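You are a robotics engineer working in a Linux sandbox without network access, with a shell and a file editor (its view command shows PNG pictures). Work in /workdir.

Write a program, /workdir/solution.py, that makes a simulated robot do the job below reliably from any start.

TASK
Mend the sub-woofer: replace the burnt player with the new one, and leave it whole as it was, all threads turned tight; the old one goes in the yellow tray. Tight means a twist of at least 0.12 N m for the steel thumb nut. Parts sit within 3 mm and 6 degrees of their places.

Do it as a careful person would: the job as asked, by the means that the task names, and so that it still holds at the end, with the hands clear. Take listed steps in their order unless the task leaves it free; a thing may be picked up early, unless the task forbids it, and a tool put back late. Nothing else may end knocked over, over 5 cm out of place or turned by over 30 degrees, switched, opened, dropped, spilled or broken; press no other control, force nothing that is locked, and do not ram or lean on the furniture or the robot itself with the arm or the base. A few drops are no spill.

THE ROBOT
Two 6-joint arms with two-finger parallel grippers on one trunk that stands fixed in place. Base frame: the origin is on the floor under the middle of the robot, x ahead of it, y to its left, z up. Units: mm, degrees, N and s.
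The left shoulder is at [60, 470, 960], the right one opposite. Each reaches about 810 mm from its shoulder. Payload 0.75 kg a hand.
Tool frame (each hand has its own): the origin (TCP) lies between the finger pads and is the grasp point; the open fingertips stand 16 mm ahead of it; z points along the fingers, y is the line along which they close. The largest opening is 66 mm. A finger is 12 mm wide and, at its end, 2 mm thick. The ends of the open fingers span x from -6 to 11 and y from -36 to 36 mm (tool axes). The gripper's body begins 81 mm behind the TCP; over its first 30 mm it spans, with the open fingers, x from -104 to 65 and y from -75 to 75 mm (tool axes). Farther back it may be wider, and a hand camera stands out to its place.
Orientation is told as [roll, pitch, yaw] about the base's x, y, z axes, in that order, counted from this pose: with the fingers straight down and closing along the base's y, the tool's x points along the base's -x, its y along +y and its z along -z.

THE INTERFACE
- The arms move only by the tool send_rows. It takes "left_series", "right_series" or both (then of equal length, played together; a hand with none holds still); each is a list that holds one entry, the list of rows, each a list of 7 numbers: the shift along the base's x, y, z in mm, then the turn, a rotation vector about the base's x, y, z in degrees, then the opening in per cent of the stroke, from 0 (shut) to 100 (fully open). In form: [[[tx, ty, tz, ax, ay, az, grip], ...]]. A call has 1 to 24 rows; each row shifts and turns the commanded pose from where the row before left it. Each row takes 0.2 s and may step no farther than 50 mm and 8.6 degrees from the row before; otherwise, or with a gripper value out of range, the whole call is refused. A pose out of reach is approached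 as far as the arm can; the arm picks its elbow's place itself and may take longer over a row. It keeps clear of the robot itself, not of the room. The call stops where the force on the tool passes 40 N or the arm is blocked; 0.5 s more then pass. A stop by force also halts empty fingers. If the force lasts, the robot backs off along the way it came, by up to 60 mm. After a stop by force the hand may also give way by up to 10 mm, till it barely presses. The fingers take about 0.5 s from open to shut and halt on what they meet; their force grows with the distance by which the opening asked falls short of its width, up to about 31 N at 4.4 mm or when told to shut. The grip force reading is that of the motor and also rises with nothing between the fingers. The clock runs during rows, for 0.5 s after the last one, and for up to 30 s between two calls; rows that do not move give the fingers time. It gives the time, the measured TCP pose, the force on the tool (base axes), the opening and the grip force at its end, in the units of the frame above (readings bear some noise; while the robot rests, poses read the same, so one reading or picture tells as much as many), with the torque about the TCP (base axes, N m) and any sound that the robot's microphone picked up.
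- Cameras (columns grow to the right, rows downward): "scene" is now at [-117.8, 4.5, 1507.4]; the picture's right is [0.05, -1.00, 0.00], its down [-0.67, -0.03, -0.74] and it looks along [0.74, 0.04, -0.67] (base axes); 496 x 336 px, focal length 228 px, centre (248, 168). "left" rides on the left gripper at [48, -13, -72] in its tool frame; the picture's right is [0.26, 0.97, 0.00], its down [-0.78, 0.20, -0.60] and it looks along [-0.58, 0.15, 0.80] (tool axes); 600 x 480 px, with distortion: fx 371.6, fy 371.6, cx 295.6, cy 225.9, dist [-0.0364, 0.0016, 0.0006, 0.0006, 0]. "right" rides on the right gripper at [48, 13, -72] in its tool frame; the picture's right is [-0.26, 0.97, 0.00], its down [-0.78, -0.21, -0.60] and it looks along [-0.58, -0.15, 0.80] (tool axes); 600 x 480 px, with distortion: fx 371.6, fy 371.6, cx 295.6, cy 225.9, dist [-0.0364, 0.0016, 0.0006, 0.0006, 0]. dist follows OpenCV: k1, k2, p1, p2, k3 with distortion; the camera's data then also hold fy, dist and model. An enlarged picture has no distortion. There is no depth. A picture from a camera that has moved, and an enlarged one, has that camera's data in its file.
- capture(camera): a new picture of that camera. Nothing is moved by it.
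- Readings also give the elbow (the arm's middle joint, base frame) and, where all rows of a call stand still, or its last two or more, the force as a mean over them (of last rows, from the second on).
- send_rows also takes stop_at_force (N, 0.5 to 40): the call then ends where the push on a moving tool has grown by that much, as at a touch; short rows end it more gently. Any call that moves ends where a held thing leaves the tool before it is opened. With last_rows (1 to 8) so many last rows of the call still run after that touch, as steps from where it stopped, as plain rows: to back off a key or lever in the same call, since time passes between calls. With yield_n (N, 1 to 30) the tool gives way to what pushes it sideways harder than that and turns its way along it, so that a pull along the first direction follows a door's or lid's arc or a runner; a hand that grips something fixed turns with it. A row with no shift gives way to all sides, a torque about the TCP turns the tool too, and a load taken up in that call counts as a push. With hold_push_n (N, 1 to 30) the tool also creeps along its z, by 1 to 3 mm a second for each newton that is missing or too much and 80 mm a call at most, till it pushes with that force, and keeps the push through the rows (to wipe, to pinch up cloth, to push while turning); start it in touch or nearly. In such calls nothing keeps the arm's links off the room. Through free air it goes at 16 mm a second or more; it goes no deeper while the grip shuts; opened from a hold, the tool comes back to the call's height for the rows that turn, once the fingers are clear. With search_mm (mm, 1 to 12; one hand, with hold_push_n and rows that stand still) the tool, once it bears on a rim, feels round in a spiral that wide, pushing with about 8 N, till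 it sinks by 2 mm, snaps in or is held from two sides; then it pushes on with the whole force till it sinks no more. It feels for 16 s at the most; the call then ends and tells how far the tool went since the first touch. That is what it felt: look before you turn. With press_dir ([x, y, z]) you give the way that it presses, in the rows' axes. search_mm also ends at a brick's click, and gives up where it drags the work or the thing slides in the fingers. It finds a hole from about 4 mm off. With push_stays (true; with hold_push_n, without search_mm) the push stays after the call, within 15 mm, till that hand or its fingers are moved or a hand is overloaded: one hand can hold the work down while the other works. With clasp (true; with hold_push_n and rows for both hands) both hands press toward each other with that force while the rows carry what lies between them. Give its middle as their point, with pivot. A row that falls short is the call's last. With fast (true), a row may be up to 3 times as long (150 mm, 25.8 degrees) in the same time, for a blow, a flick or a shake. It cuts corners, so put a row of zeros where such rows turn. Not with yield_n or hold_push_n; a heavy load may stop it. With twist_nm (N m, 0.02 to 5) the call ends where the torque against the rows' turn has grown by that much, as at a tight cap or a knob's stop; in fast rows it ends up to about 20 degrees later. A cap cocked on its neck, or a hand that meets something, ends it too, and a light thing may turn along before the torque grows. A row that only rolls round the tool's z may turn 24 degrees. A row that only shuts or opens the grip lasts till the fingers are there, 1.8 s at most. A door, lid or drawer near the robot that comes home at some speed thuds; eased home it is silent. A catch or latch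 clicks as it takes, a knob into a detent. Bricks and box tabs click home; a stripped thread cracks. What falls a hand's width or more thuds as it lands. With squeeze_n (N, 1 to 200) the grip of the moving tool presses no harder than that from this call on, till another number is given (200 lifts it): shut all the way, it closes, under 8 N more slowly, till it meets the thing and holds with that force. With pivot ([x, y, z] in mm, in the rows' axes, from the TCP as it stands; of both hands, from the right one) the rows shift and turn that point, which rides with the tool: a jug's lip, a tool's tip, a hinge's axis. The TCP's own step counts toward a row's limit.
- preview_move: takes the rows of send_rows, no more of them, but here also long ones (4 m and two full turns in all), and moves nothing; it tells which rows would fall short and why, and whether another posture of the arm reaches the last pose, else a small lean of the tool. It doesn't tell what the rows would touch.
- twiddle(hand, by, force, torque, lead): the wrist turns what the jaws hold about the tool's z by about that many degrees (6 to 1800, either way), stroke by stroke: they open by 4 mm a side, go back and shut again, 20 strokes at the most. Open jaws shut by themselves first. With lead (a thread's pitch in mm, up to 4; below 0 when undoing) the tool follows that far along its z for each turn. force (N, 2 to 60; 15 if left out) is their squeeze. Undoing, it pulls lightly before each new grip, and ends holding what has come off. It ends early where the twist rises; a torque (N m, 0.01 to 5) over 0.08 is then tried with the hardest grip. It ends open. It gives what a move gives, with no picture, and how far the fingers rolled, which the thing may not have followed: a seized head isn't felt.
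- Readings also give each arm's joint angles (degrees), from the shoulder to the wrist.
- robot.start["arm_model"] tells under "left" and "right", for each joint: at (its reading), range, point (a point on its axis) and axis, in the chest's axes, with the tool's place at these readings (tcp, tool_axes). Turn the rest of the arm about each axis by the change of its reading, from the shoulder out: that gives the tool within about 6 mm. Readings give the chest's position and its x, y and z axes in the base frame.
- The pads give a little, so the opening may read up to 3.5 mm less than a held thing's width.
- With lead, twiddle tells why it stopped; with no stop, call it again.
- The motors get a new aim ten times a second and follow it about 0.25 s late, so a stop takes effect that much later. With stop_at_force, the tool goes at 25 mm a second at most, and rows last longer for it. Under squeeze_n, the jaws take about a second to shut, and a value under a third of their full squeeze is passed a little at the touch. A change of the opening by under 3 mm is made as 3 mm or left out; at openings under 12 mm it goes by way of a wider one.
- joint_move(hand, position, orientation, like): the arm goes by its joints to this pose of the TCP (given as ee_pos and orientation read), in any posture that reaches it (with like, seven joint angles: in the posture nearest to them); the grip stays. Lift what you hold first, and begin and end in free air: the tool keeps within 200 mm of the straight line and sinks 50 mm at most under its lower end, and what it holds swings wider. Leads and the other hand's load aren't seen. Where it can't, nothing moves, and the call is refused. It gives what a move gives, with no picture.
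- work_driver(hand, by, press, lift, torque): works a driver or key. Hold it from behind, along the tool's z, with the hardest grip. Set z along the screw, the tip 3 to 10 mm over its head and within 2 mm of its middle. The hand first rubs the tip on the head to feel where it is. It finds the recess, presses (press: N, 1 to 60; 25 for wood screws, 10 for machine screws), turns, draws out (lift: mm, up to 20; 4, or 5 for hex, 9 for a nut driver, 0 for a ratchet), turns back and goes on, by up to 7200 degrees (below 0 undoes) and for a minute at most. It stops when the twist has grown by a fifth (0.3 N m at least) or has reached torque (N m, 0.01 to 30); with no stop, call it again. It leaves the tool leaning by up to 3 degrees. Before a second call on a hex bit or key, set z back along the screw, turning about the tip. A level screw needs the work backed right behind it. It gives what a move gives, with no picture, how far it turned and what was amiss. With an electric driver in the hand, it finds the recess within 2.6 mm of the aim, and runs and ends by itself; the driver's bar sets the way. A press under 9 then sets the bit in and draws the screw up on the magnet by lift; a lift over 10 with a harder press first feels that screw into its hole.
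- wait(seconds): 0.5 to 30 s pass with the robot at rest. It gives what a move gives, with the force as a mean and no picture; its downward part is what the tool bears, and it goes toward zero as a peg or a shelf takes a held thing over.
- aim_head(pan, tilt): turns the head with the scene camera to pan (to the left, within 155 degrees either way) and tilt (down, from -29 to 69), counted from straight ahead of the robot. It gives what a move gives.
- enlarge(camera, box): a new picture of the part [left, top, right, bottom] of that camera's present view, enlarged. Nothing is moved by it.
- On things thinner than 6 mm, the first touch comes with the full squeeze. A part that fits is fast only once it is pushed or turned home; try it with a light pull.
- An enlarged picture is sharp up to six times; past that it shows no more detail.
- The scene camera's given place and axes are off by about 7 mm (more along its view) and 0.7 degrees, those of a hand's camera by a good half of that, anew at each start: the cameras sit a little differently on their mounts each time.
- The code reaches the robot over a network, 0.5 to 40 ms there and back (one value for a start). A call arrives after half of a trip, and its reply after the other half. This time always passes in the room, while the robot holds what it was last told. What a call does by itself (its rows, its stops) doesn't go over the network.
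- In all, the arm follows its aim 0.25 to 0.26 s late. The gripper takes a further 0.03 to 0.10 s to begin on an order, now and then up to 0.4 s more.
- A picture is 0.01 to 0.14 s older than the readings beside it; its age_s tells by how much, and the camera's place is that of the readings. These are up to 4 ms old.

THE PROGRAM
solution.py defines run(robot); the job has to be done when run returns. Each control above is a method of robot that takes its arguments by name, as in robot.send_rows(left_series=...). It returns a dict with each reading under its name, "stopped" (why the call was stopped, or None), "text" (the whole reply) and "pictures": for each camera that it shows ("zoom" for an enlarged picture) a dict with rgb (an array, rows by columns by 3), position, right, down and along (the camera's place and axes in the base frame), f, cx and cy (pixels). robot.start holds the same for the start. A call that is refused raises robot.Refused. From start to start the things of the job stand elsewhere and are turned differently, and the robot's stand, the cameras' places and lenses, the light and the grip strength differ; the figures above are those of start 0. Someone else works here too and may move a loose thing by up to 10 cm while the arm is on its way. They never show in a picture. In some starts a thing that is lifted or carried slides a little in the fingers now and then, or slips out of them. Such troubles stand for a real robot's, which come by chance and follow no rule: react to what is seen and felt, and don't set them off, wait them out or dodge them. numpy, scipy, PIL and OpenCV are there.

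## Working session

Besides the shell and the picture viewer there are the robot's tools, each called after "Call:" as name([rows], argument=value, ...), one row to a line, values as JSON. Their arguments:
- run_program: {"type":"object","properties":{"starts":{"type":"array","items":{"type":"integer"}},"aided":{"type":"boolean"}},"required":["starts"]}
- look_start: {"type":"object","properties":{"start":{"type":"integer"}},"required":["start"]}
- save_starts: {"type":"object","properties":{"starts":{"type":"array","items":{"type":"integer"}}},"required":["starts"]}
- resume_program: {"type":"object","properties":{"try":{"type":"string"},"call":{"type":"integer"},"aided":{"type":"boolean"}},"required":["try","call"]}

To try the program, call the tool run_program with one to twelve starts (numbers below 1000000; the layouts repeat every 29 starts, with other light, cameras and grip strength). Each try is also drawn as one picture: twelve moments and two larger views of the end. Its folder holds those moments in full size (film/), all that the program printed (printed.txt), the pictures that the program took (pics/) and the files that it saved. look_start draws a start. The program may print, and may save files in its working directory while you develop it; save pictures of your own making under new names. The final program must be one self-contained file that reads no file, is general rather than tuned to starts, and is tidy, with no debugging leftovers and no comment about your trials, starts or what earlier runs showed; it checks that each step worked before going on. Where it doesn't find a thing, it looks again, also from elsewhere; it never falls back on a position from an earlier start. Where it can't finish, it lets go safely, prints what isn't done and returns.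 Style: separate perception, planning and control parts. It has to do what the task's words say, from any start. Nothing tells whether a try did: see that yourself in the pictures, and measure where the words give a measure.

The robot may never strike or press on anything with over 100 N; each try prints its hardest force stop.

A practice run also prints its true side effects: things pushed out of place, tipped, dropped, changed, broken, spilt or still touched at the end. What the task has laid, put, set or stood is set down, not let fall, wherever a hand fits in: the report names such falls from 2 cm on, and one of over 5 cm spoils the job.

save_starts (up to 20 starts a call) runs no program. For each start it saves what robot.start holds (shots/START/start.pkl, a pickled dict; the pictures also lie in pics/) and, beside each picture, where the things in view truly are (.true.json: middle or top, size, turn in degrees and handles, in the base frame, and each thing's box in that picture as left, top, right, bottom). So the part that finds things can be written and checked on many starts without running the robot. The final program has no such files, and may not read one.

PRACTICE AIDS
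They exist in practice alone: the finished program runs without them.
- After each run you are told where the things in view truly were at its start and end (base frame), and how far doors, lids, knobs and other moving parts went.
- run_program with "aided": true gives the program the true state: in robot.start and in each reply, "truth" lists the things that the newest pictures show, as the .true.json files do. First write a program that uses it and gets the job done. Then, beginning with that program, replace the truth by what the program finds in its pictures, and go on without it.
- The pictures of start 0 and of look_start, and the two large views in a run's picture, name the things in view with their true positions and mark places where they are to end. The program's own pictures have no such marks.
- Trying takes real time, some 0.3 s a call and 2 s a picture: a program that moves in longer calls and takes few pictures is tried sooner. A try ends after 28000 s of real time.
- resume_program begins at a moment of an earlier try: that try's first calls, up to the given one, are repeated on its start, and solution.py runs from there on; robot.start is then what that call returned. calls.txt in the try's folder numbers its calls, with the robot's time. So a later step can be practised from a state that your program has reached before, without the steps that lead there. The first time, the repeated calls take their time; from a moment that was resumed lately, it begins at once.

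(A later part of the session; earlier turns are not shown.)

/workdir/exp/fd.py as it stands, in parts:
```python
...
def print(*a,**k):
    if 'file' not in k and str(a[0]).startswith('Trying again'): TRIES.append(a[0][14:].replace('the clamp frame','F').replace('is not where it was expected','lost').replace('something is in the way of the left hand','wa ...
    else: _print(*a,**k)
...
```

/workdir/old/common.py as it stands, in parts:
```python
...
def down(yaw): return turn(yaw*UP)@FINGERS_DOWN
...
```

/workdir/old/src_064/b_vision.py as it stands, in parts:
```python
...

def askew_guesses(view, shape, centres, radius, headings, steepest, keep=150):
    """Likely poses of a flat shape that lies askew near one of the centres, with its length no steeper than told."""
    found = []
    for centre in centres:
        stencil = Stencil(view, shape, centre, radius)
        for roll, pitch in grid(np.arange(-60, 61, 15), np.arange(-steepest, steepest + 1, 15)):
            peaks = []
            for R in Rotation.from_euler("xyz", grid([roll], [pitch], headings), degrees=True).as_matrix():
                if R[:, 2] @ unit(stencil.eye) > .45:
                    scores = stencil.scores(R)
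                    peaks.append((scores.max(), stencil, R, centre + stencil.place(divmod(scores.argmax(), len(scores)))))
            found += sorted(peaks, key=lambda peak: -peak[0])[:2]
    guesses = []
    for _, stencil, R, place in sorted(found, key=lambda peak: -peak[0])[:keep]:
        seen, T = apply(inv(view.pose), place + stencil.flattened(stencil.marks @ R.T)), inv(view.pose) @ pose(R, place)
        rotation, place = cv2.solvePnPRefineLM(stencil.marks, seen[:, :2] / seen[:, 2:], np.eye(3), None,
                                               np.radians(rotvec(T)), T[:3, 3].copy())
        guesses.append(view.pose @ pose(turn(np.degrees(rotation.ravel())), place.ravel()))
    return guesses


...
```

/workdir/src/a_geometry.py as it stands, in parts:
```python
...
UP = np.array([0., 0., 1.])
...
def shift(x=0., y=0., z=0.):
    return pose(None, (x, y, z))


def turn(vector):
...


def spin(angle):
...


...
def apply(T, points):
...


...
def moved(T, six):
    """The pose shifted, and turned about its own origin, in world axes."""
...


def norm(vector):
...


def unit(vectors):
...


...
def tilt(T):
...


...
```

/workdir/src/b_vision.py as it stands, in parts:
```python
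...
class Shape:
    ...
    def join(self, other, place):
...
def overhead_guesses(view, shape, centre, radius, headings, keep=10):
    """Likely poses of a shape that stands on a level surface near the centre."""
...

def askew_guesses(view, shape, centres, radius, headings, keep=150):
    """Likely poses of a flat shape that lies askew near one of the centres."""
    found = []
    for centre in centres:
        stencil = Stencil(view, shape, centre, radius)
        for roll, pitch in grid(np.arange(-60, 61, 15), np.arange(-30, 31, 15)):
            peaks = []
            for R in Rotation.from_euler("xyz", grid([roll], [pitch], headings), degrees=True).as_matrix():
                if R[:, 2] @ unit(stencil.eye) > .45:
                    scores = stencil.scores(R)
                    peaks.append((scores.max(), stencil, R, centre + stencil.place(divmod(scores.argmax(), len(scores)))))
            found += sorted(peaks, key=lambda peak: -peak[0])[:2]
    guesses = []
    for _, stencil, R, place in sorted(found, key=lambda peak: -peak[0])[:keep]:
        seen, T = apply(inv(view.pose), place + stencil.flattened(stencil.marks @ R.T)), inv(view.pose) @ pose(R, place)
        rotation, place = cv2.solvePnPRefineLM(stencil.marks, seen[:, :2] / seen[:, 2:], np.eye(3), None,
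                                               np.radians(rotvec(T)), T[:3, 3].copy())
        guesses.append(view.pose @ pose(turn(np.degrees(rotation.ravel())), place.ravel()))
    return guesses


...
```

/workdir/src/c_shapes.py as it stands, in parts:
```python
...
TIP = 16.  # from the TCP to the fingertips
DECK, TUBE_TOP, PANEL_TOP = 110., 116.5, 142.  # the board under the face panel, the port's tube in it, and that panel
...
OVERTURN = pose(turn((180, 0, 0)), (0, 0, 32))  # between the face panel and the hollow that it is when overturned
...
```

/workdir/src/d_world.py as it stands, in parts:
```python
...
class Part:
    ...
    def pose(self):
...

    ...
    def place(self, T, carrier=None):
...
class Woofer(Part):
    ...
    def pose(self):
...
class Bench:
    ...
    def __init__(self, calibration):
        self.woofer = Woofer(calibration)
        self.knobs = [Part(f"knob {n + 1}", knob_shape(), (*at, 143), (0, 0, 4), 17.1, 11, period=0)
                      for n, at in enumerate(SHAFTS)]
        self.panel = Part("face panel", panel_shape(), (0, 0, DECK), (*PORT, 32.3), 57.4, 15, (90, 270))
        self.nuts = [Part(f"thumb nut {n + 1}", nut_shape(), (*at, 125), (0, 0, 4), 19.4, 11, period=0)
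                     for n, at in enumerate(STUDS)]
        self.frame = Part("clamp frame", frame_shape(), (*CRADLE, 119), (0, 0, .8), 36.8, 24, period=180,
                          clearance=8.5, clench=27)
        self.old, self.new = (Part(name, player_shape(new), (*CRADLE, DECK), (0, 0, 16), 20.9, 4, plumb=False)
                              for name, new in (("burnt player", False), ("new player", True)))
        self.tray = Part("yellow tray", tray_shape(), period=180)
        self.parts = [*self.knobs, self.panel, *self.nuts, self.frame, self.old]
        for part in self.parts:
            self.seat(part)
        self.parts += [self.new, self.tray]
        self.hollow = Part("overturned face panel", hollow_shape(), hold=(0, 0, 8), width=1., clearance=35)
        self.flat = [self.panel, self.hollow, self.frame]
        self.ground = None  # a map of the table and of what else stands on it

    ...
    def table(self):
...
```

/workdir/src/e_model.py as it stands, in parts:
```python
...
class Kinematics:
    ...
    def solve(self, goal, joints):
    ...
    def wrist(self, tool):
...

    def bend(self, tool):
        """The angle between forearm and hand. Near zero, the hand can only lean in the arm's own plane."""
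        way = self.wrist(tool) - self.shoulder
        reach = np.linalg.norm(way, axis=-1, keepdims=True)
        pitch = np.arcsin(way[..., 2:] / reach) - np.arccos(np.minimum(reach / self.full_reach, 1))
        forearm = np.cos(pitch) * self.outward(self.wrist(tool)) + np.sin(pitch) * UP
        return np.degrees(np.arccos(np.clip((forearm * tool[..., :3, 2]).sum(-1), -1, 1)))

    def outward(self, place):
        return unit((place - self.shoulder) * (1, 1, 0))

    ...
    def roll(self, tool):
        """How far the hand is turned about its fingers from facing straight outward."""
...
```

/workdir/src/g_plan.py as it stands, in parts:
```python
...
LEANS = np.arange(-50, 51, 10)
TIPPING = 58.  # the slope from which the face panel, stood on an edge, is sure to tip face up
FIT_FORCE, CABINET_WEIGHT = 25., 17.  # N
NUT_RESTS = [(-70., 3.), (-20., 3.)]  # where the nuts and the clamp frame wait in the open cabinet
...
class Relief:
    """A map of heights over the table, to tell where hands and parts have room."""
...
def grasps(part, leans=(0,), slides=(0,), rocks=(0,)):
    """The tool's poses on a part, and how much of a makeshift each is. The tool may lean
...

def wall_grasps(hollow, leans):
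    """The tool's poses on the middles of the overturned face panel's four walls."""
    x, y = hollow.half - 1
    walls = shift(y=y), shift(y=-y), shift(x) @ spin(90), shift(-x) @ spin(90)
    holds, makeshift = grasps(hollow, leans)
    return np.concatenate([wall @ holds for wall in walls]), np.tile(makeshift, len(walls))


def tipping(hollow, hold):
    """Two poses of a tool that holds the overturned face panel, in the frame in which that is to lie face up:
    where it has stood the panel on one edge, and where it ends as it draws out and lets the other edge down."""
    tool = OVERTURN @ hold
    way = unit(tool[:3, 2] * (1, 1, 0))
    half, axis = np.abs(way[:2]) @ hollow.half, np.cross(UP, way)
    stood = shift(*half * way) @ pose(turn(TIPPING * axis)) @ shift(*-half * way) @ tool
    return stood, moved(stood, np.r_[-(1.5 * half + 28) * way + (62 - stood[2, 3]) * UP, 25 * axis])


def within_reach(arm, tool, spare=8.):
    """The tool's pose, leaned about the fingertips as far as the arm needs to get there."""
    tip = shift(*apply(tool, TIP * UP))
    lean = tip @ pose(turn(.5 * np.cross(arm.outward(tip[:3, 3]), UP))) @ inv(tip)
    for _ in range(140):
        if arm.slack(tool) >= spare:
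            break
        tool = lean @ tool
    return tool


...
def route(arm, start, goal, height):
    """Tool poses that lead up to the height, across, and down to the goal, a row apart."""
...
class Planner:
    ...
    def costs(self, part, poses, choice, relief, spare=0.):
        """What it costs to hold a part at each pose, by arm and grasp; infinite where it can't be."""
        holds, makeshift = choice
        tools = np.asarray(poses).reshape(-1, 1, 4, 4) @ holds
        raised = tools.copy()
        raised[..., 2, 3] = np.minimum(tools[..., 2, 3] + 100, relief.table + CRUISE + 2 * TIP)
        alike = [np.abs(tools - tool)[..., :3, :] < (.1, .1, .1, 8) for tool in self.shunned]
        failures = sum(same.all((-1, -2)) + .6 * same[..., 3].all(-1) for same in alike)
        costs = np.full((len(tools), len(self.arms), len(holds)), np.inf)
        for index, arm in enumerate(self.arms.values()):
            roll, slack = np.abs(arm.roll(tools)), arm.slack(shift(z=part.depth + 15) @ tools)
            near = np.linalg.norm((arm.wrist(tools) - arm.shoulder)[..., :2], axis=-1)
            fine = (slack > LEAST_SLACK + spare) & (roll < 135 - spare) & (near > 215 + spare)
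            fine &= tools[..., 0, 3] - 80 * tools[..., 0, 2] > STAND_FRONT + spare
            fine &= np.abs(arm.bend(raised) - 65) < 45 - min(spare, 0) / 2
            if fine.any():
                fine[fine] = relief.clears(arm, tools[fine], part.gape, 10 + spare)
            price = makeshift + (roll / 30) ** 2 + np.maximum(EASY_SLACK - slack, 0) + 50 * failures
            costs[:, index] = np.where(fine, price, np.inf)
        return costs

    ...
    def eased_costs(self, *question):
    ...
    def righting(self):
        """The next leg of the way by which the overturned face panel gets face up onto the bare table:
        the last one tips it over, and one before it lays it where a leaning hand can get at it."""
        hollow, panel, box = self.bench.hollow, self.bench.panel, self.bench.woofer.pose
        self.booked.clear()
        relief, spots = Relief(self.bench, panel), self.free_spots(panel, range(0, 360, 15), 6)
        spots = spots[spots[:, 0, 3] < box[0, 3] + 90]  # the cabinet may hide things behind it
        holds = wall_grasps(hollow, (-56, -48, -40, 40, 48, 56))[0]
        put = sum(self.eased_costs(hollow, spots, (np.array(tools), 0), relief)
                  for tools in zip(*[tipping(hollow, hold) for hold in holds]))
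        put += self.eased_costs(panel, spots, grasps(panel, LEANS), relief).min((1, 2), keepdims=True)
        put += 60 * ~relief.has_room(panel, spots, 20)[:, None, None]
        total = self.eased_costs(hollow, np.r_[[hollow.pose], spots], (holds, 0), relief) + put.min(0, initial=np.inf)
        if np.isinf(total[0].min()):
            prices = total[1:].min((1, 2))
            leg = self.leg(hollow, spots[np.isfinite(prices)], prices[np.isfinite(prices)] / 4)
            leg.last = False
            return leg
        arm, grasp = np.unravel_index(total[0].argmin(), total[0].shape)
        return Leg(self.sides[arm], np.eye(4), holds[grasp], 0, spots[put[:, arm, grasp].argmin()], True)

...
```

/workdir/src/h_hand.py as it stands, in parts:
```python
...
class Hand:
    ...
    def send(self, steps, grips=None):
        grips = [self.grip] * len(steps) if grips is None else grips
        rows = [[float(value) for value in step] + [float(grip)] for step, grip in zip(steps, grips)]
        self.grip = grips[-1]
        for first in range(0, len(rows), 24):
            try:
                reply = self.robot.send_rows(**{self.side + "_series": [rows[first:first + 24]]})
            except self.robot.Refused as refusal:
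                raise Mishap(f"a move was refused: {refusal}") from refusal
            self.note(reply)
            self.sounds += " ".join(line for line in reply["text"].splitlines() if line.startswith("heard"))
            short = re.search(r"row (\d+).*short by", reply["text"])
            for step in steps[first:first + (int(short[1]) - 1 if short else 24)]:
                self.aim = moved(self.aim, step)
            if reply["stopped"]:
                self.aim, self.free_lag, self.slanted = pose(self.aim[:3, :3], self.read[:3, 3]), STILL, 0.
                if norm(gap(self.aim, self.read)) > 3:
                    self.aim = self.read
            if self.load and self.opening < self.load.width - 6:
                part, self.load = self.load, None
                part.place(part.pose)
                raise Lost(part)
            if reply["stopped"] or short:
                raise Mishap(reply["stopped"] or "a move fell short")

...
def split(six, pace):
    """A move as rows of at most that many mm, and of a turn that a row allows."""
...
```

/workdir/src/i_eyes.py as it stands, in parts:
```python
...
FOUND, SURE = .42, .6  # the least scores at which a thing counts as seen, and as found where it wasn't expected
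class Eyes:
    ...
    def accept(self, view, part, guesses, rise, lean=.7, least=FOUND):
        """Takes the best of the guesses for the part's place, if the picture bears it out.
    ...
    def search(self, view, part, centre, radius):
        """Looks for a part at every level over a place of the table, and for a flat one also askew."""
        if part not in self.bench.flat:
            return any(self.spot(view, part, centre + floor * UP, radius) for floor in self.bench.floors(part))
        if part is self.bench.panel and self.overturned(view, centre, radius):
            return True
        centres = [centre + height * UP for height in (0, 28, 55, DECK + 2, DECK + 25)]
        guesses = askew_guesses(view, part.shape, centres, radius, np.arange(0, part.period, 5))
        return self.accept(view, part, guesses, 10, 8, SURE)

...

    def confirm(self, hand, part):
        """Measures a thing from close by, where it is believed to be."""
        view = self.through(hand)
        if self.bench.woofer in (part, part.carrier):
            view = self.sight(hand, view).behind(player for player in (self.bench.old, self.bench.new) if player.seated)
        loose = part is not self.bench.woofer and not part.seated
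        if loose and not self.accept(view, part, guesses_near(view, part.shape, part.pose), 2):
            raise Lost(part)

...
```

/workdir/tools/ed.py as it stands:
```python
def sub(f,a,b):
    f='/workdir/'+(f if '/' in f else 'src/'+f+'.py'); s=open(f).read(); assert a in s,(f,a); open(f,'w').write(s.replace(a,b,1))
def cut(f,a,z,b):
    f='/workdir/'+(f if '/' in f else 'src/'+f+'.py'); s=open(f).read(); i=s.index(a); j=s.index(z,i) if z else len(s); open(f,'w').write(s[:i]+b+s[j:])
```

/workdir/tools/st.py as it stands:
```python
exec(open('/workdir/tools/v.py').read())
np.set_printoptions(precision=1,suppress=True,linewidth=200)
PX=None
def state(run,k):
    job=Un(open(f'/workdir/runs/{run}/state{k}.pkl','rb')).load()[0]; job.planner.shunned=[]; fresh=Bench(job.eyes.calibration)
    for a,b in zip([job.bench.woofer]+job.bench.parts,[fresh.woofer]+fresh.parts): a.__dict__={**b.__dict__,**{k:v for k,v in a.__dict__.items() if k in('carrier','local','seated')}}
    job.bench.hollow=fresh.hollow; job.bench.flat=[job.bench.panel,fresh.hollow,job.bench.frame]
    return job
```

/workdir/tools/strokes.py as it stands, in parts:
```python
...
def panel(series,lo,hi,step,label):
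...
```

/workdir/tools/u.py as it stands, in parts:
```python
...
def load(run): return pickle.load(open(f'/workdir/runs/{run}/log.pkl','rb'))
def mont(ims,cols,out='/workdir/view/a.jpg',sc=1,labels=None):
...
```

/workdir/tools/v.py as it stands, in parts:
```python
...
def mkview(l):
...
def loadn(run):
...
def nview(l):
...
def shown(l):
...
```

View /workdir/view/a.jpg

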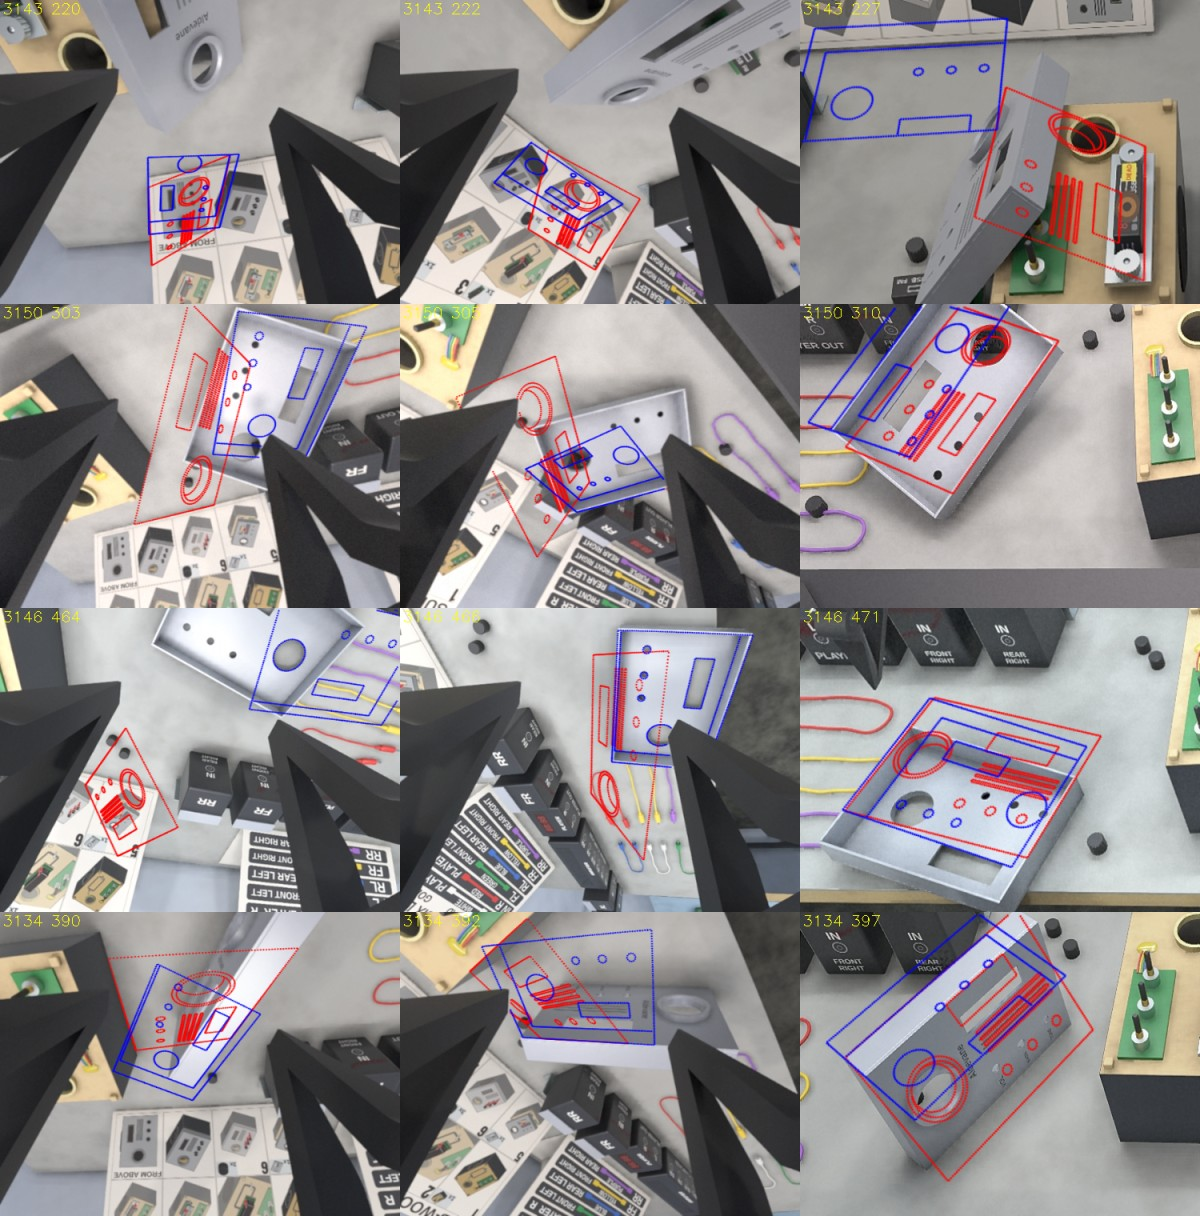

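```bash
cd /workdir && cat > /tmp/h6.py <<'E'
exec(open('/workdir/tools/st.py').read())
for run,tg,EL,lean in (('3137',(355,320,90),'L',40),('3136',(385,335,0),'E',40),('3132',(370,365,90),'L',40),('3150',(355,275,90),'L',40),('3159',(385,350,105),'L',40),('3133',(310,245,-90),'L',40)):
    job=state('070_start'+run,5); a=job.planner.arms['left']; h=job.hands['left']; b=job.bench; rel=Relief(b,b.panel); T=shift(tg[0],tg[1],740)@spin(tg[2])
    for g in wall_grasps(b.hollow,(-lean,lean))[0]:
        if 'EL'[int(abs(g[1,3])>60)]!=EL: continue
        st,dr=T@tipping(b.hollow,g)
        if not np.isfinite(job.planner.eased_costs(b.hollow,[np.eye(4)],(np.array([st,dr]),0),rel)[0,0]).all(): continue
        j=h.joints.copy()
        for w in route(a,h.read,st,0)[3::2]: j=a.solve(w,j)
        print(run,apply(st,TIP*UP),a.solve(st,j),'bend %.0f roll %.0f'%(a.bend(st),a.roll(st)),'near %.0f'%norm((a.wrist(st)-a.shoulder)[:2]))
E
python3 /tmp/h6.py; grep -n "joint angles\|short" runs/070_start3137/calls.txt | tail -3 | cut -c1-300
```

```text
3137 [281.  251.4 839.4] [   1.4   35.5  144.8   91.4   82.  -180.3] bend 82 roll -47 near 221
3137 [281.  251.9 836.4] [  1.2  36.3 144.5  91.3  82.1  -0.9] bend 82 roll 132 near 221
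3136 [281.  280.5 813.9] [  -6.3   42.   142.3   84.4   81.5 -184.4] bend 82 roll -52 near 222
3132 [444.  296.4 839.4] [  -6.    43.5  109.4   81.    85.5 -153. ] bend 86 roll -68 near 386
3132 [444.  296.9 836.4] [ -6.1  44.  109.3  81.   85.6  26.6] bend 86 roll 112 near 386
3132 [296.  296.4 839.4] [  -9.7   35.6  141.2   79.9   82.5 -176.9] bend 83 roll -56 near 240
3132 [296.  296.9 836.4] [ -9.8  36.4 141.   79.9  82.5   2.6] bend 83 roll 124 near 240
3150 [281.  206.4 839.4] [  12.7   35.5  143.8  102.6   81.8 -179.3] bend 82 roll -42 near 227
3150 [281.  206.9 836.4] [ 12.6  36.3 143.5 102.6  82.    0.1] bend 82 roll 138 near 226
3159 [331.3 264.6 839.4] [  -0.3   35.6  145.8  104.9   82.3 -181.3] bend 82 roll -40 near 216
3159 [331.2 265.  836.4] [ -0.4  36.4 145.5 104.8  82.5  -1.9] bend 82 roll 140 near 216
3133 [384.  176.9 836.4] [ 13.7  40.1 121.4 100.6  78.1  18.2] bend 78 roll 131 near 334
3133 [384.  176.4 839.4] [  13.8   39.6  121.6  100.5   77.9 -161.3] bend 78 roll -49 near 334
```

```bash
cd /workdir && cat > /tmp/h7.py <<'E'
exec(open('/workdir/tools/v.py').read())
ims=[];labs=[]
for run in ('070_start3143','064_start3103','064_start3107','064_start3111','064_start3130'):
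    L=[l for l in loadn(run) if l['tag'].endswith('left') and any('face panel' in t['name'] and 40<t.get('tilt',0)<60 for t in l['truth'] or [])]
    sc={}
    for line in open('/workdir/runs/%s/full.txt'%run):
        w=line.split()
        if 'see face panel' in line: sc[int(w[0])]=w[5]
    for l in L[:5]: ims.append(cv2.resize(shown(l),(300,240))); labs.append(run[-4:]+' %d %s'%(l['n'],sc.get(l['n'])))
mont(ims,5,sc=1,labels=labs)
E
python3 /tmp/h7.py; for r in 3103 3107 3111 3116 3130; do grep -h "found\|DROP" runs/064_start$r/printed.txt | head -6 | cut -c1-110; echo; done
```

```text
321 s5 ** DROP at 14
326 s5 ** found [-12.   8. 145.] 0 true ([-15.0, 12.0, 145.0], 1)
371 s16 ** DROP at 102
440 s16 ** found [ -3.  13. 208.] 1 true ([-33.0, 124.0, 90.0], 48)
Trying again: the face panel was not found.
512 s16 ** found [ -3.  13. 208.] 1 true ([-33.0, 124.0, 90.0], 48)

248 s5 ** DROP at 33
283 s5 ** found [-14. 118.  91.] 48 true ([-13.0, 118.0, 90.0], 48)
333 s16 ** DROP at 99
403 s16 ** found [ -6.  23. 206.] 1 true ([-13.0, 113.0, 92.0], 51)
Trying again: the face panel was not found.
475 s16 ** found [ -6.  23. 206.] 1 true ([-13.0, 113.0, 92.0], 51)

245 s5 ** DROP at 59
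314 s5 ** found [ -4.  31. 199.] 2 true ([-25.0, 121.0, 91.0], 48)
Trying again: the face panel was not found.
386 s5 ** found [ -4.  31. 199.] 2 true ([-25.0, 121.0, 91.0], 48)
Trying again: the face panel was not found.

287 s5 ** DROP at 7
294 s5 ** found [ -4.  -6. 141.] 4 true ([-4.0, -8.0, 142.0], 4)
343 s16 ** DROP at 86
356 s16 ** found [ -9. 156.  83.] 36 true ([-0.0, 157.0, 76.0], 35)
498 s5 ** DROP at 32
515 s5 ** found [-12. 117.  90.] 48 true ([-10.0, 116.0, 91.0], 48)

280 s5 ** DROP at 65
295 s5 ** found [-99.  89.  89.] 44 true ([-105.0, 87.0, 88.0], 44)
383 s16 ** DROP at 39
419 s16 ** found [-21. 125.  91.] 48 true ([-25.0, 123.0, 91.0], 48)
575 s5 ** DROP at 58
582 s5 ** found [-64.  95.  98.] 40 true ([-68.0, 95.0, 98.0], 40)
```

View /workdir/view/a.jpg

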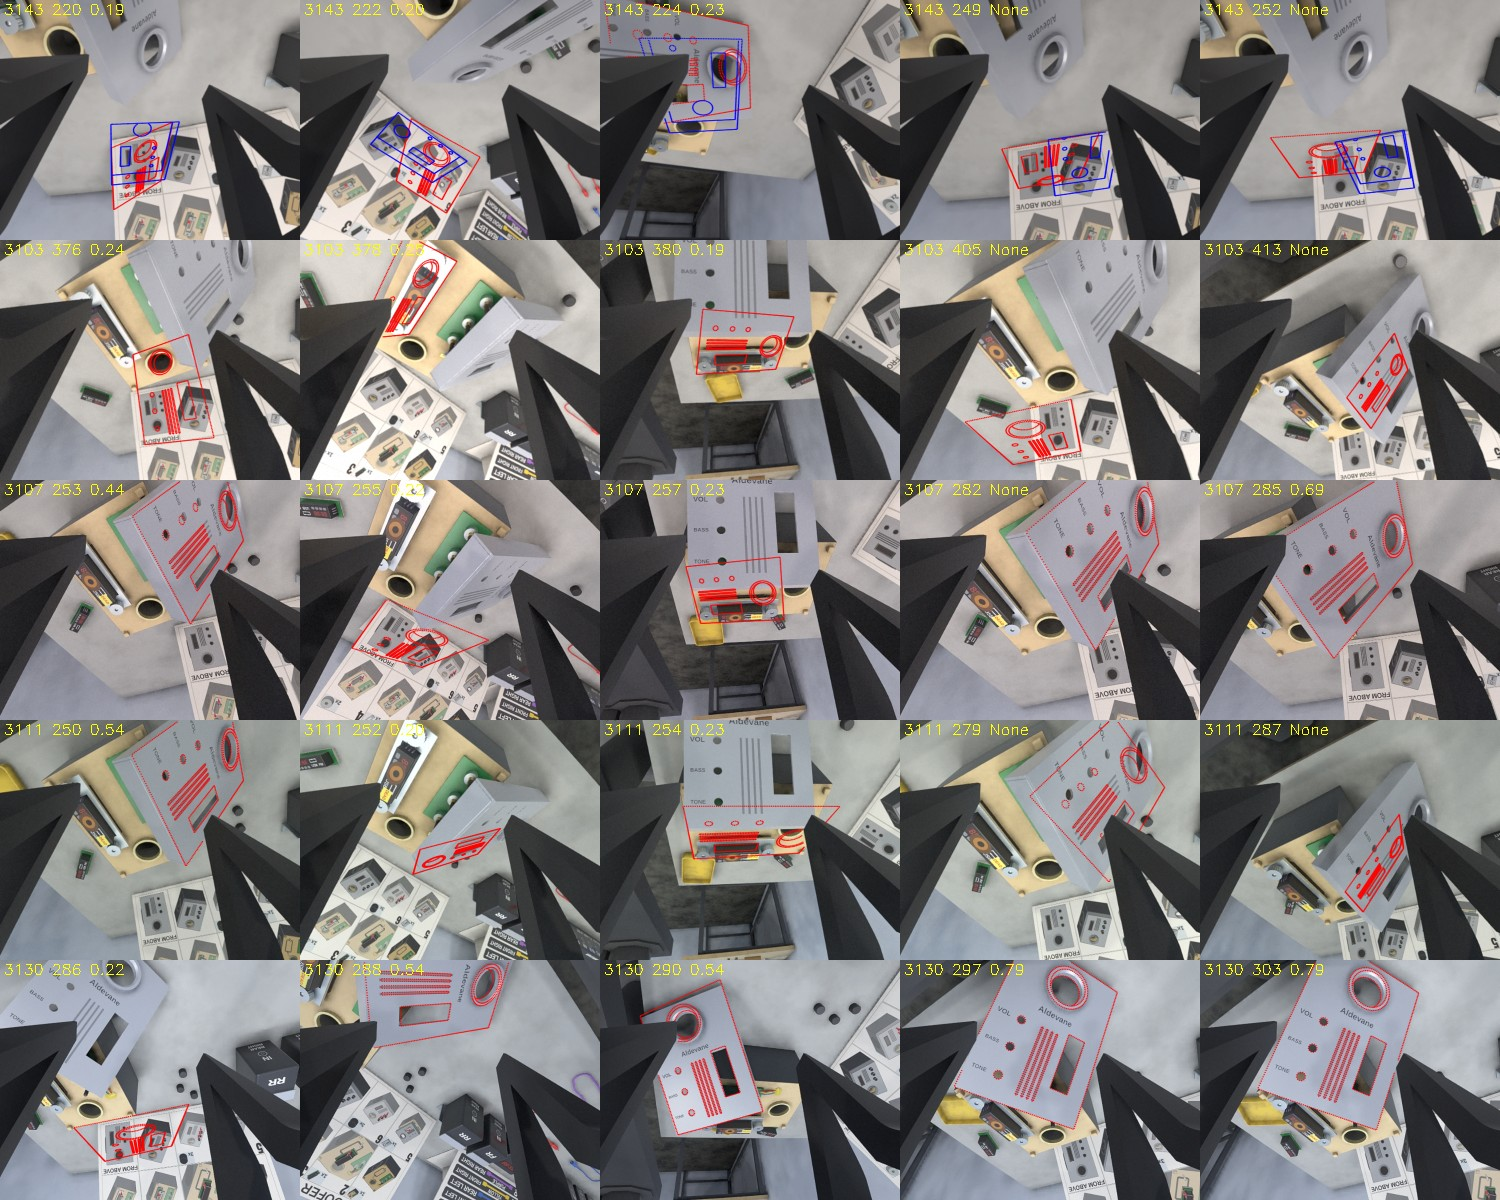

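```bash
cd /workdir && cat > /tmp/e3.py <<'E'
exec(open('/workdir/tools/ed.py').read())
cut('g_plan','def wall_grasps(','def within_reach(','''def wall_grasps(hollow, leans):
    """The tool's poses on the four walls of the overturned face panel. A tool that leans far takes
    a wall near the corner, so that the next wall can't catch behind the fingers' roots."""
    x, y = hollow.half - 1
    walls = (shift(y=y), x), (shift(y=-y), x), (shift(x) @ spin(90), y), (shift(-x) @ spin(90), y)
    holds = [wall @ shift(np.round(hold[0, 2]) * (48 - half)) @ hold for wall, half in walls for hold in grasps(hollow, leans)[0]]
    return np.array(holds), np.zeros(len(holds))


def tipping(hollow, hold):
    """Two poses of a tool that holds the overturned face panel, in the frame in which that is to lie face up:
    where it has stood the panel on one edge, past its balance, and where it has drawn out and let the other edge down."""
    tool = OVERTURN @ hold
    way = unit(tool[:3, 2] * (1, 1, 0))
    half, axis = np.abs(way[:2]) @ hollow.half, np.cross(UP, way)
    balance = np.degrees(np.arctan2(half, PANEL_CENTROID))
    stood = shift(*half * way) @ pose(turn((balance - 11) * axis)) @ shift(*-half * way) @ tool
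    return stood, moved(stood, np.r_[-(half + 35 + stood[:3, 3] @ way) * way + (62 - stood[2, 3]) * UP, 25 * axis])


''')
sub('g_plan','''TIPPING = 58.  # the slope from which the face panel, stood on an edge, is sure to tip face up
''','''PANEL_CENTROID = 25.  # how high over its rim the face panel's weight acts
''')
sub('g_plan','wall_grasps(hollow, (-56, -48, -40, 40, 48, 56))[0]','wall_grasps(hollow, (-47, -40, -33, 33, 40, 47))[0]')
sub('g_plan','''            fine &= np.abs(arm.bend(raised) - 65) < 45 - min(spare, 0) / 2
''','''            fine &= (np.abs(arm.bend(raised) - 65) < 45 - min(spare, 0) / 2) & (np.abs(arm.wrist_roll(tools)) < 165)
''')
cut('e_model','    def bend(self, tool):','    def outward(','''    def forearm(self, tool):
        way = self.wrist(tool) - self.shoulder
        reach = np.linalg.norm(way, axis=-1, keepdims=True)
        pitch = np.arcsin(way[..., 2:] / reach) - np.arccos(np.minimum(reach / self.full_reach, 1))
        return np.cos(pitch) * self.outward(self.wrist(tool)) + np.sin(pitch) * UP

    def bend(self, tool):
        """The angle between forearm and hand. Near zero, the hand can only lean in the arm's own plane."""
        return np.degrees(np.arccos(np.clip((self.forearm(tool) * tool[..., :3, 2]).sum(-1), -1, 1)))

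    def wrist_roll(self, tool):
        """The angle of the last joint."""
        x, y = ((self.forearm(tool) * tool[..., :3, axis]).sum(-1) for axis in (0, 1))
        return np.degrees(np.arctan2(y, -x))

''')
sub('d_world','hold=(0, 0, 8), width=1., clearance=35','hold=(0, 0, 8), width=2.4, clearance=34')
sub('h_hand','self.opening < self.load.width - 6:','self.opening < max(self.load.width - 6, 1):')
cut('i_eyes','''        if part is self.bench.panel and self.overturned(''','    def confirm(','''        panel = part is self.bench.panel
        centres = [centre + height * UP for height in (0, 28, 55, DECK + 2, DECK + 25)]
        guesses = askew_guesses(view, part.shape, centres, radius, np.arange(0, part.period, 5), 45 if panel else 30)
        return self.accept(view, part, guesses, 10, 8, FOUND if panel else SURE) or panel and self.overturned(view, centre, radius)

    def overturned(self, view, centre, radius):
        """Tells whether the face panel lies on its face near a place of the table."""
        hollow = self.bench.hollow
        guesses = overhead_guesses(view, hollow.shape, centre + 8 * UP, radius + 80, range(0, 360, 5))
        if not self.accept(view, hollow, guesses, 6, 6):
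            return False
        self.bench.panel.place(hollow.pose @ OVERTURN)
        return True

''')
sub('b_vision','def askew_guesses(view, shape, centres, radius, headings, keep=150):','def askew_guesses(view, shape, centres, radius, headings, steepest, keep=150):')
sub('b_vision','np.arange(-30, 31, 15))','np.arange(-steepest, steepest + 1, 15))')
E
python3 /tmp/e3.py; sed -i "s/'bend %.0f roll %.0f'%(a.bend(st),a.roll(st))/'bend %.0f roll %.0f wr %.0f'%(a.bend(st),a.roll(st),a.wrist_roll(st))/" /tmp/h6.py; python3 /tmp/h6.py; cat > /tmp/h8.py <<'E'
exec(open('/workdir/tools/st.py').read())
from multiprocessing import Pool
import time,os
def one(run):
    if not os.path.exists('/workdir/runs/%s/log.pkl'%run): return ''
    job=state(run,5); b=job.bench; e=job.eyes; o=[]; last=-99; k=0; _b=best_standing; SC=[]
    for l in loadn(run):
        t=[t for t in l['truth'] or [] if 'face panel' in t['name'] and 'centre' in t]
        if not t or not l['tag'].endswith('left') or not 20<t[0].get('tilt',0): continue
        t=t[0]
        if l['n']-last>30: k=0; o.append('|%d'%t['tilt'])
        last=l['n']; k+=1
        if k>3 or len(o)>13: continue
        v=nview(l); v.screens=mkview(l).screens; b.panel.place(shift(0,0,2000)); b.hollow.place(shift(0,0,2000))
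        axis=v.pose[:3,:3]@unit((0,-.24,1)); c=v.pose[:3,3]+axis*(790-v.pose[2,3])/axis[2]; c[2]=b.table
        r=e.search(v,b.panel,c,120); o.append('%d/%d'%(norm(apply(b.panel.pose,(0,0,20))-t['centre']),tilt(b.panel.pose)) if r else '-')
    return run+' '+' '.join(o)
runs=['070_start3143','070_start3137','070_start3150','070_start3134','070_start3146']+['064_start%d'%n for n in (3103,3107,3111,3116,3130,3127,3118)]
with Pool(2) as p: print(*p.map(one,runs,1),sep='\n')
E
time python3 /tmp/h8.py
```

```text
3137 [281.  261.1 894.3] [   0.4   13.5  148.4   85.4   75.  -161.3] bend 75 roll -49 wr 160 near 221
3137 [281.  261.9 891.4] [  0.1  14.3 148.4  85.4  75.1  17.9] bend 75 roll 131 wr -19 near 221
3132 [444.  306.1 894.3] [  -6.5   30.2  111.9   75.2   81.6 -141.9] bend 82 roll -69 wr 141 near 387
3132 [444.  306.9 891.4] [ -6.7  30.6 111.9  75.2  81.7  37.6] bend 82 roll 111 wr -38 near 387
3132 [296.  306.1 894.3] [ -10.6   15.2  144.5   74.7   78.9 -159.7] bend 79 roll -58 wr 158 near 240
3132 [296.  306.9 891.4] [-10.8  15.9 144.4  74.7  78.9  19.6] bend 79 roll 122 wr -21 near 240
3150 [281.  216.1 894.3] [  11.8   13.9  147.5   96.1   71.4 -160.8] bend 71 roll -43 wr 159 near 226
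3150 [281.  216.9 891.4] [ 11.6  14.7 147.5  96.2  71.7  18.4] bend 71 roll 137 wr -20 near 226
3159 [328.8 273.9 894.3] [  -1.3   13.   149.6   98.4   71.  -162.2] bend 71 roll -41 wr 161 near 215
3159 [328.6 274.7 891.4] [ -1.5  13.8 149.7  98.5  71.3  16.9] bend 71 roll 139 wr -19 near 215
3133 [384.  186.9 891.4] [ 13.   24.8 124.6  93.1  70.   31.9] bend 70 roll 130 wr -33 near 333
3133 [384.  186.1 894.3] [  13.2   24.3  124.5   92.9   69.8 -147.5] bend 70 roll -50 wr 147 near 333
070_start3143 |49 - - -
070_start3137 |51 13/48 - 11/48 |51 - - - |49 9/49 - - |177 -
070_start3150 |177 6/180 9/180 |155 - - -
070_start3134 |177 8/180 7/180 |177 9/180 8/180 |90 - - -
070_start3146 |177 6/180 7/180 7/180 |177 8/180 8/176 |177 7/176 8/176 |174 7/167 - |177 |178
064_start3103 |48 - - -
064_start3107 |48 - - - |51 - - -
064_start3111 |48 - - -
064_start3116 |35 - - - |48 - - -
064_start3130 |44 - - - |48 - - - |40 - 2/39 - |45 -
064_start3127 |48 - - 8/46 |35 2/34 - - |173 - 4/173 -
064_start3118 |176 6/180 12/172 5/179
real	4m29.800s
user	8m52.998s
sys	0m1.224s
```

```bash
cd /workdir && cmp solution.py old/final_069.py && echo same && wc -l src/*.py && ls runs 2>/dev/null | tail -3; ls | head -40
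```

```text
same
   108 src/a_geometry.py
   419 src/b_vision.py
   152 src/c_shapes.py
   150 src/d_world.py
   148 src/e_model.py
    50 src/f_ground.py
   390 src/g_plan.py
   293 src/h_hand.py
   285 src/i_eyes.py
   291 src/j_skills.py
   192 src/k_job.py
  2478 total
070_start3150
070_start3155
070_start3159
__pycache__
dev.py
exp
mk.sh
old
pics
runs
shots
solution.py
src
start0
tools
view
vis0.py
```

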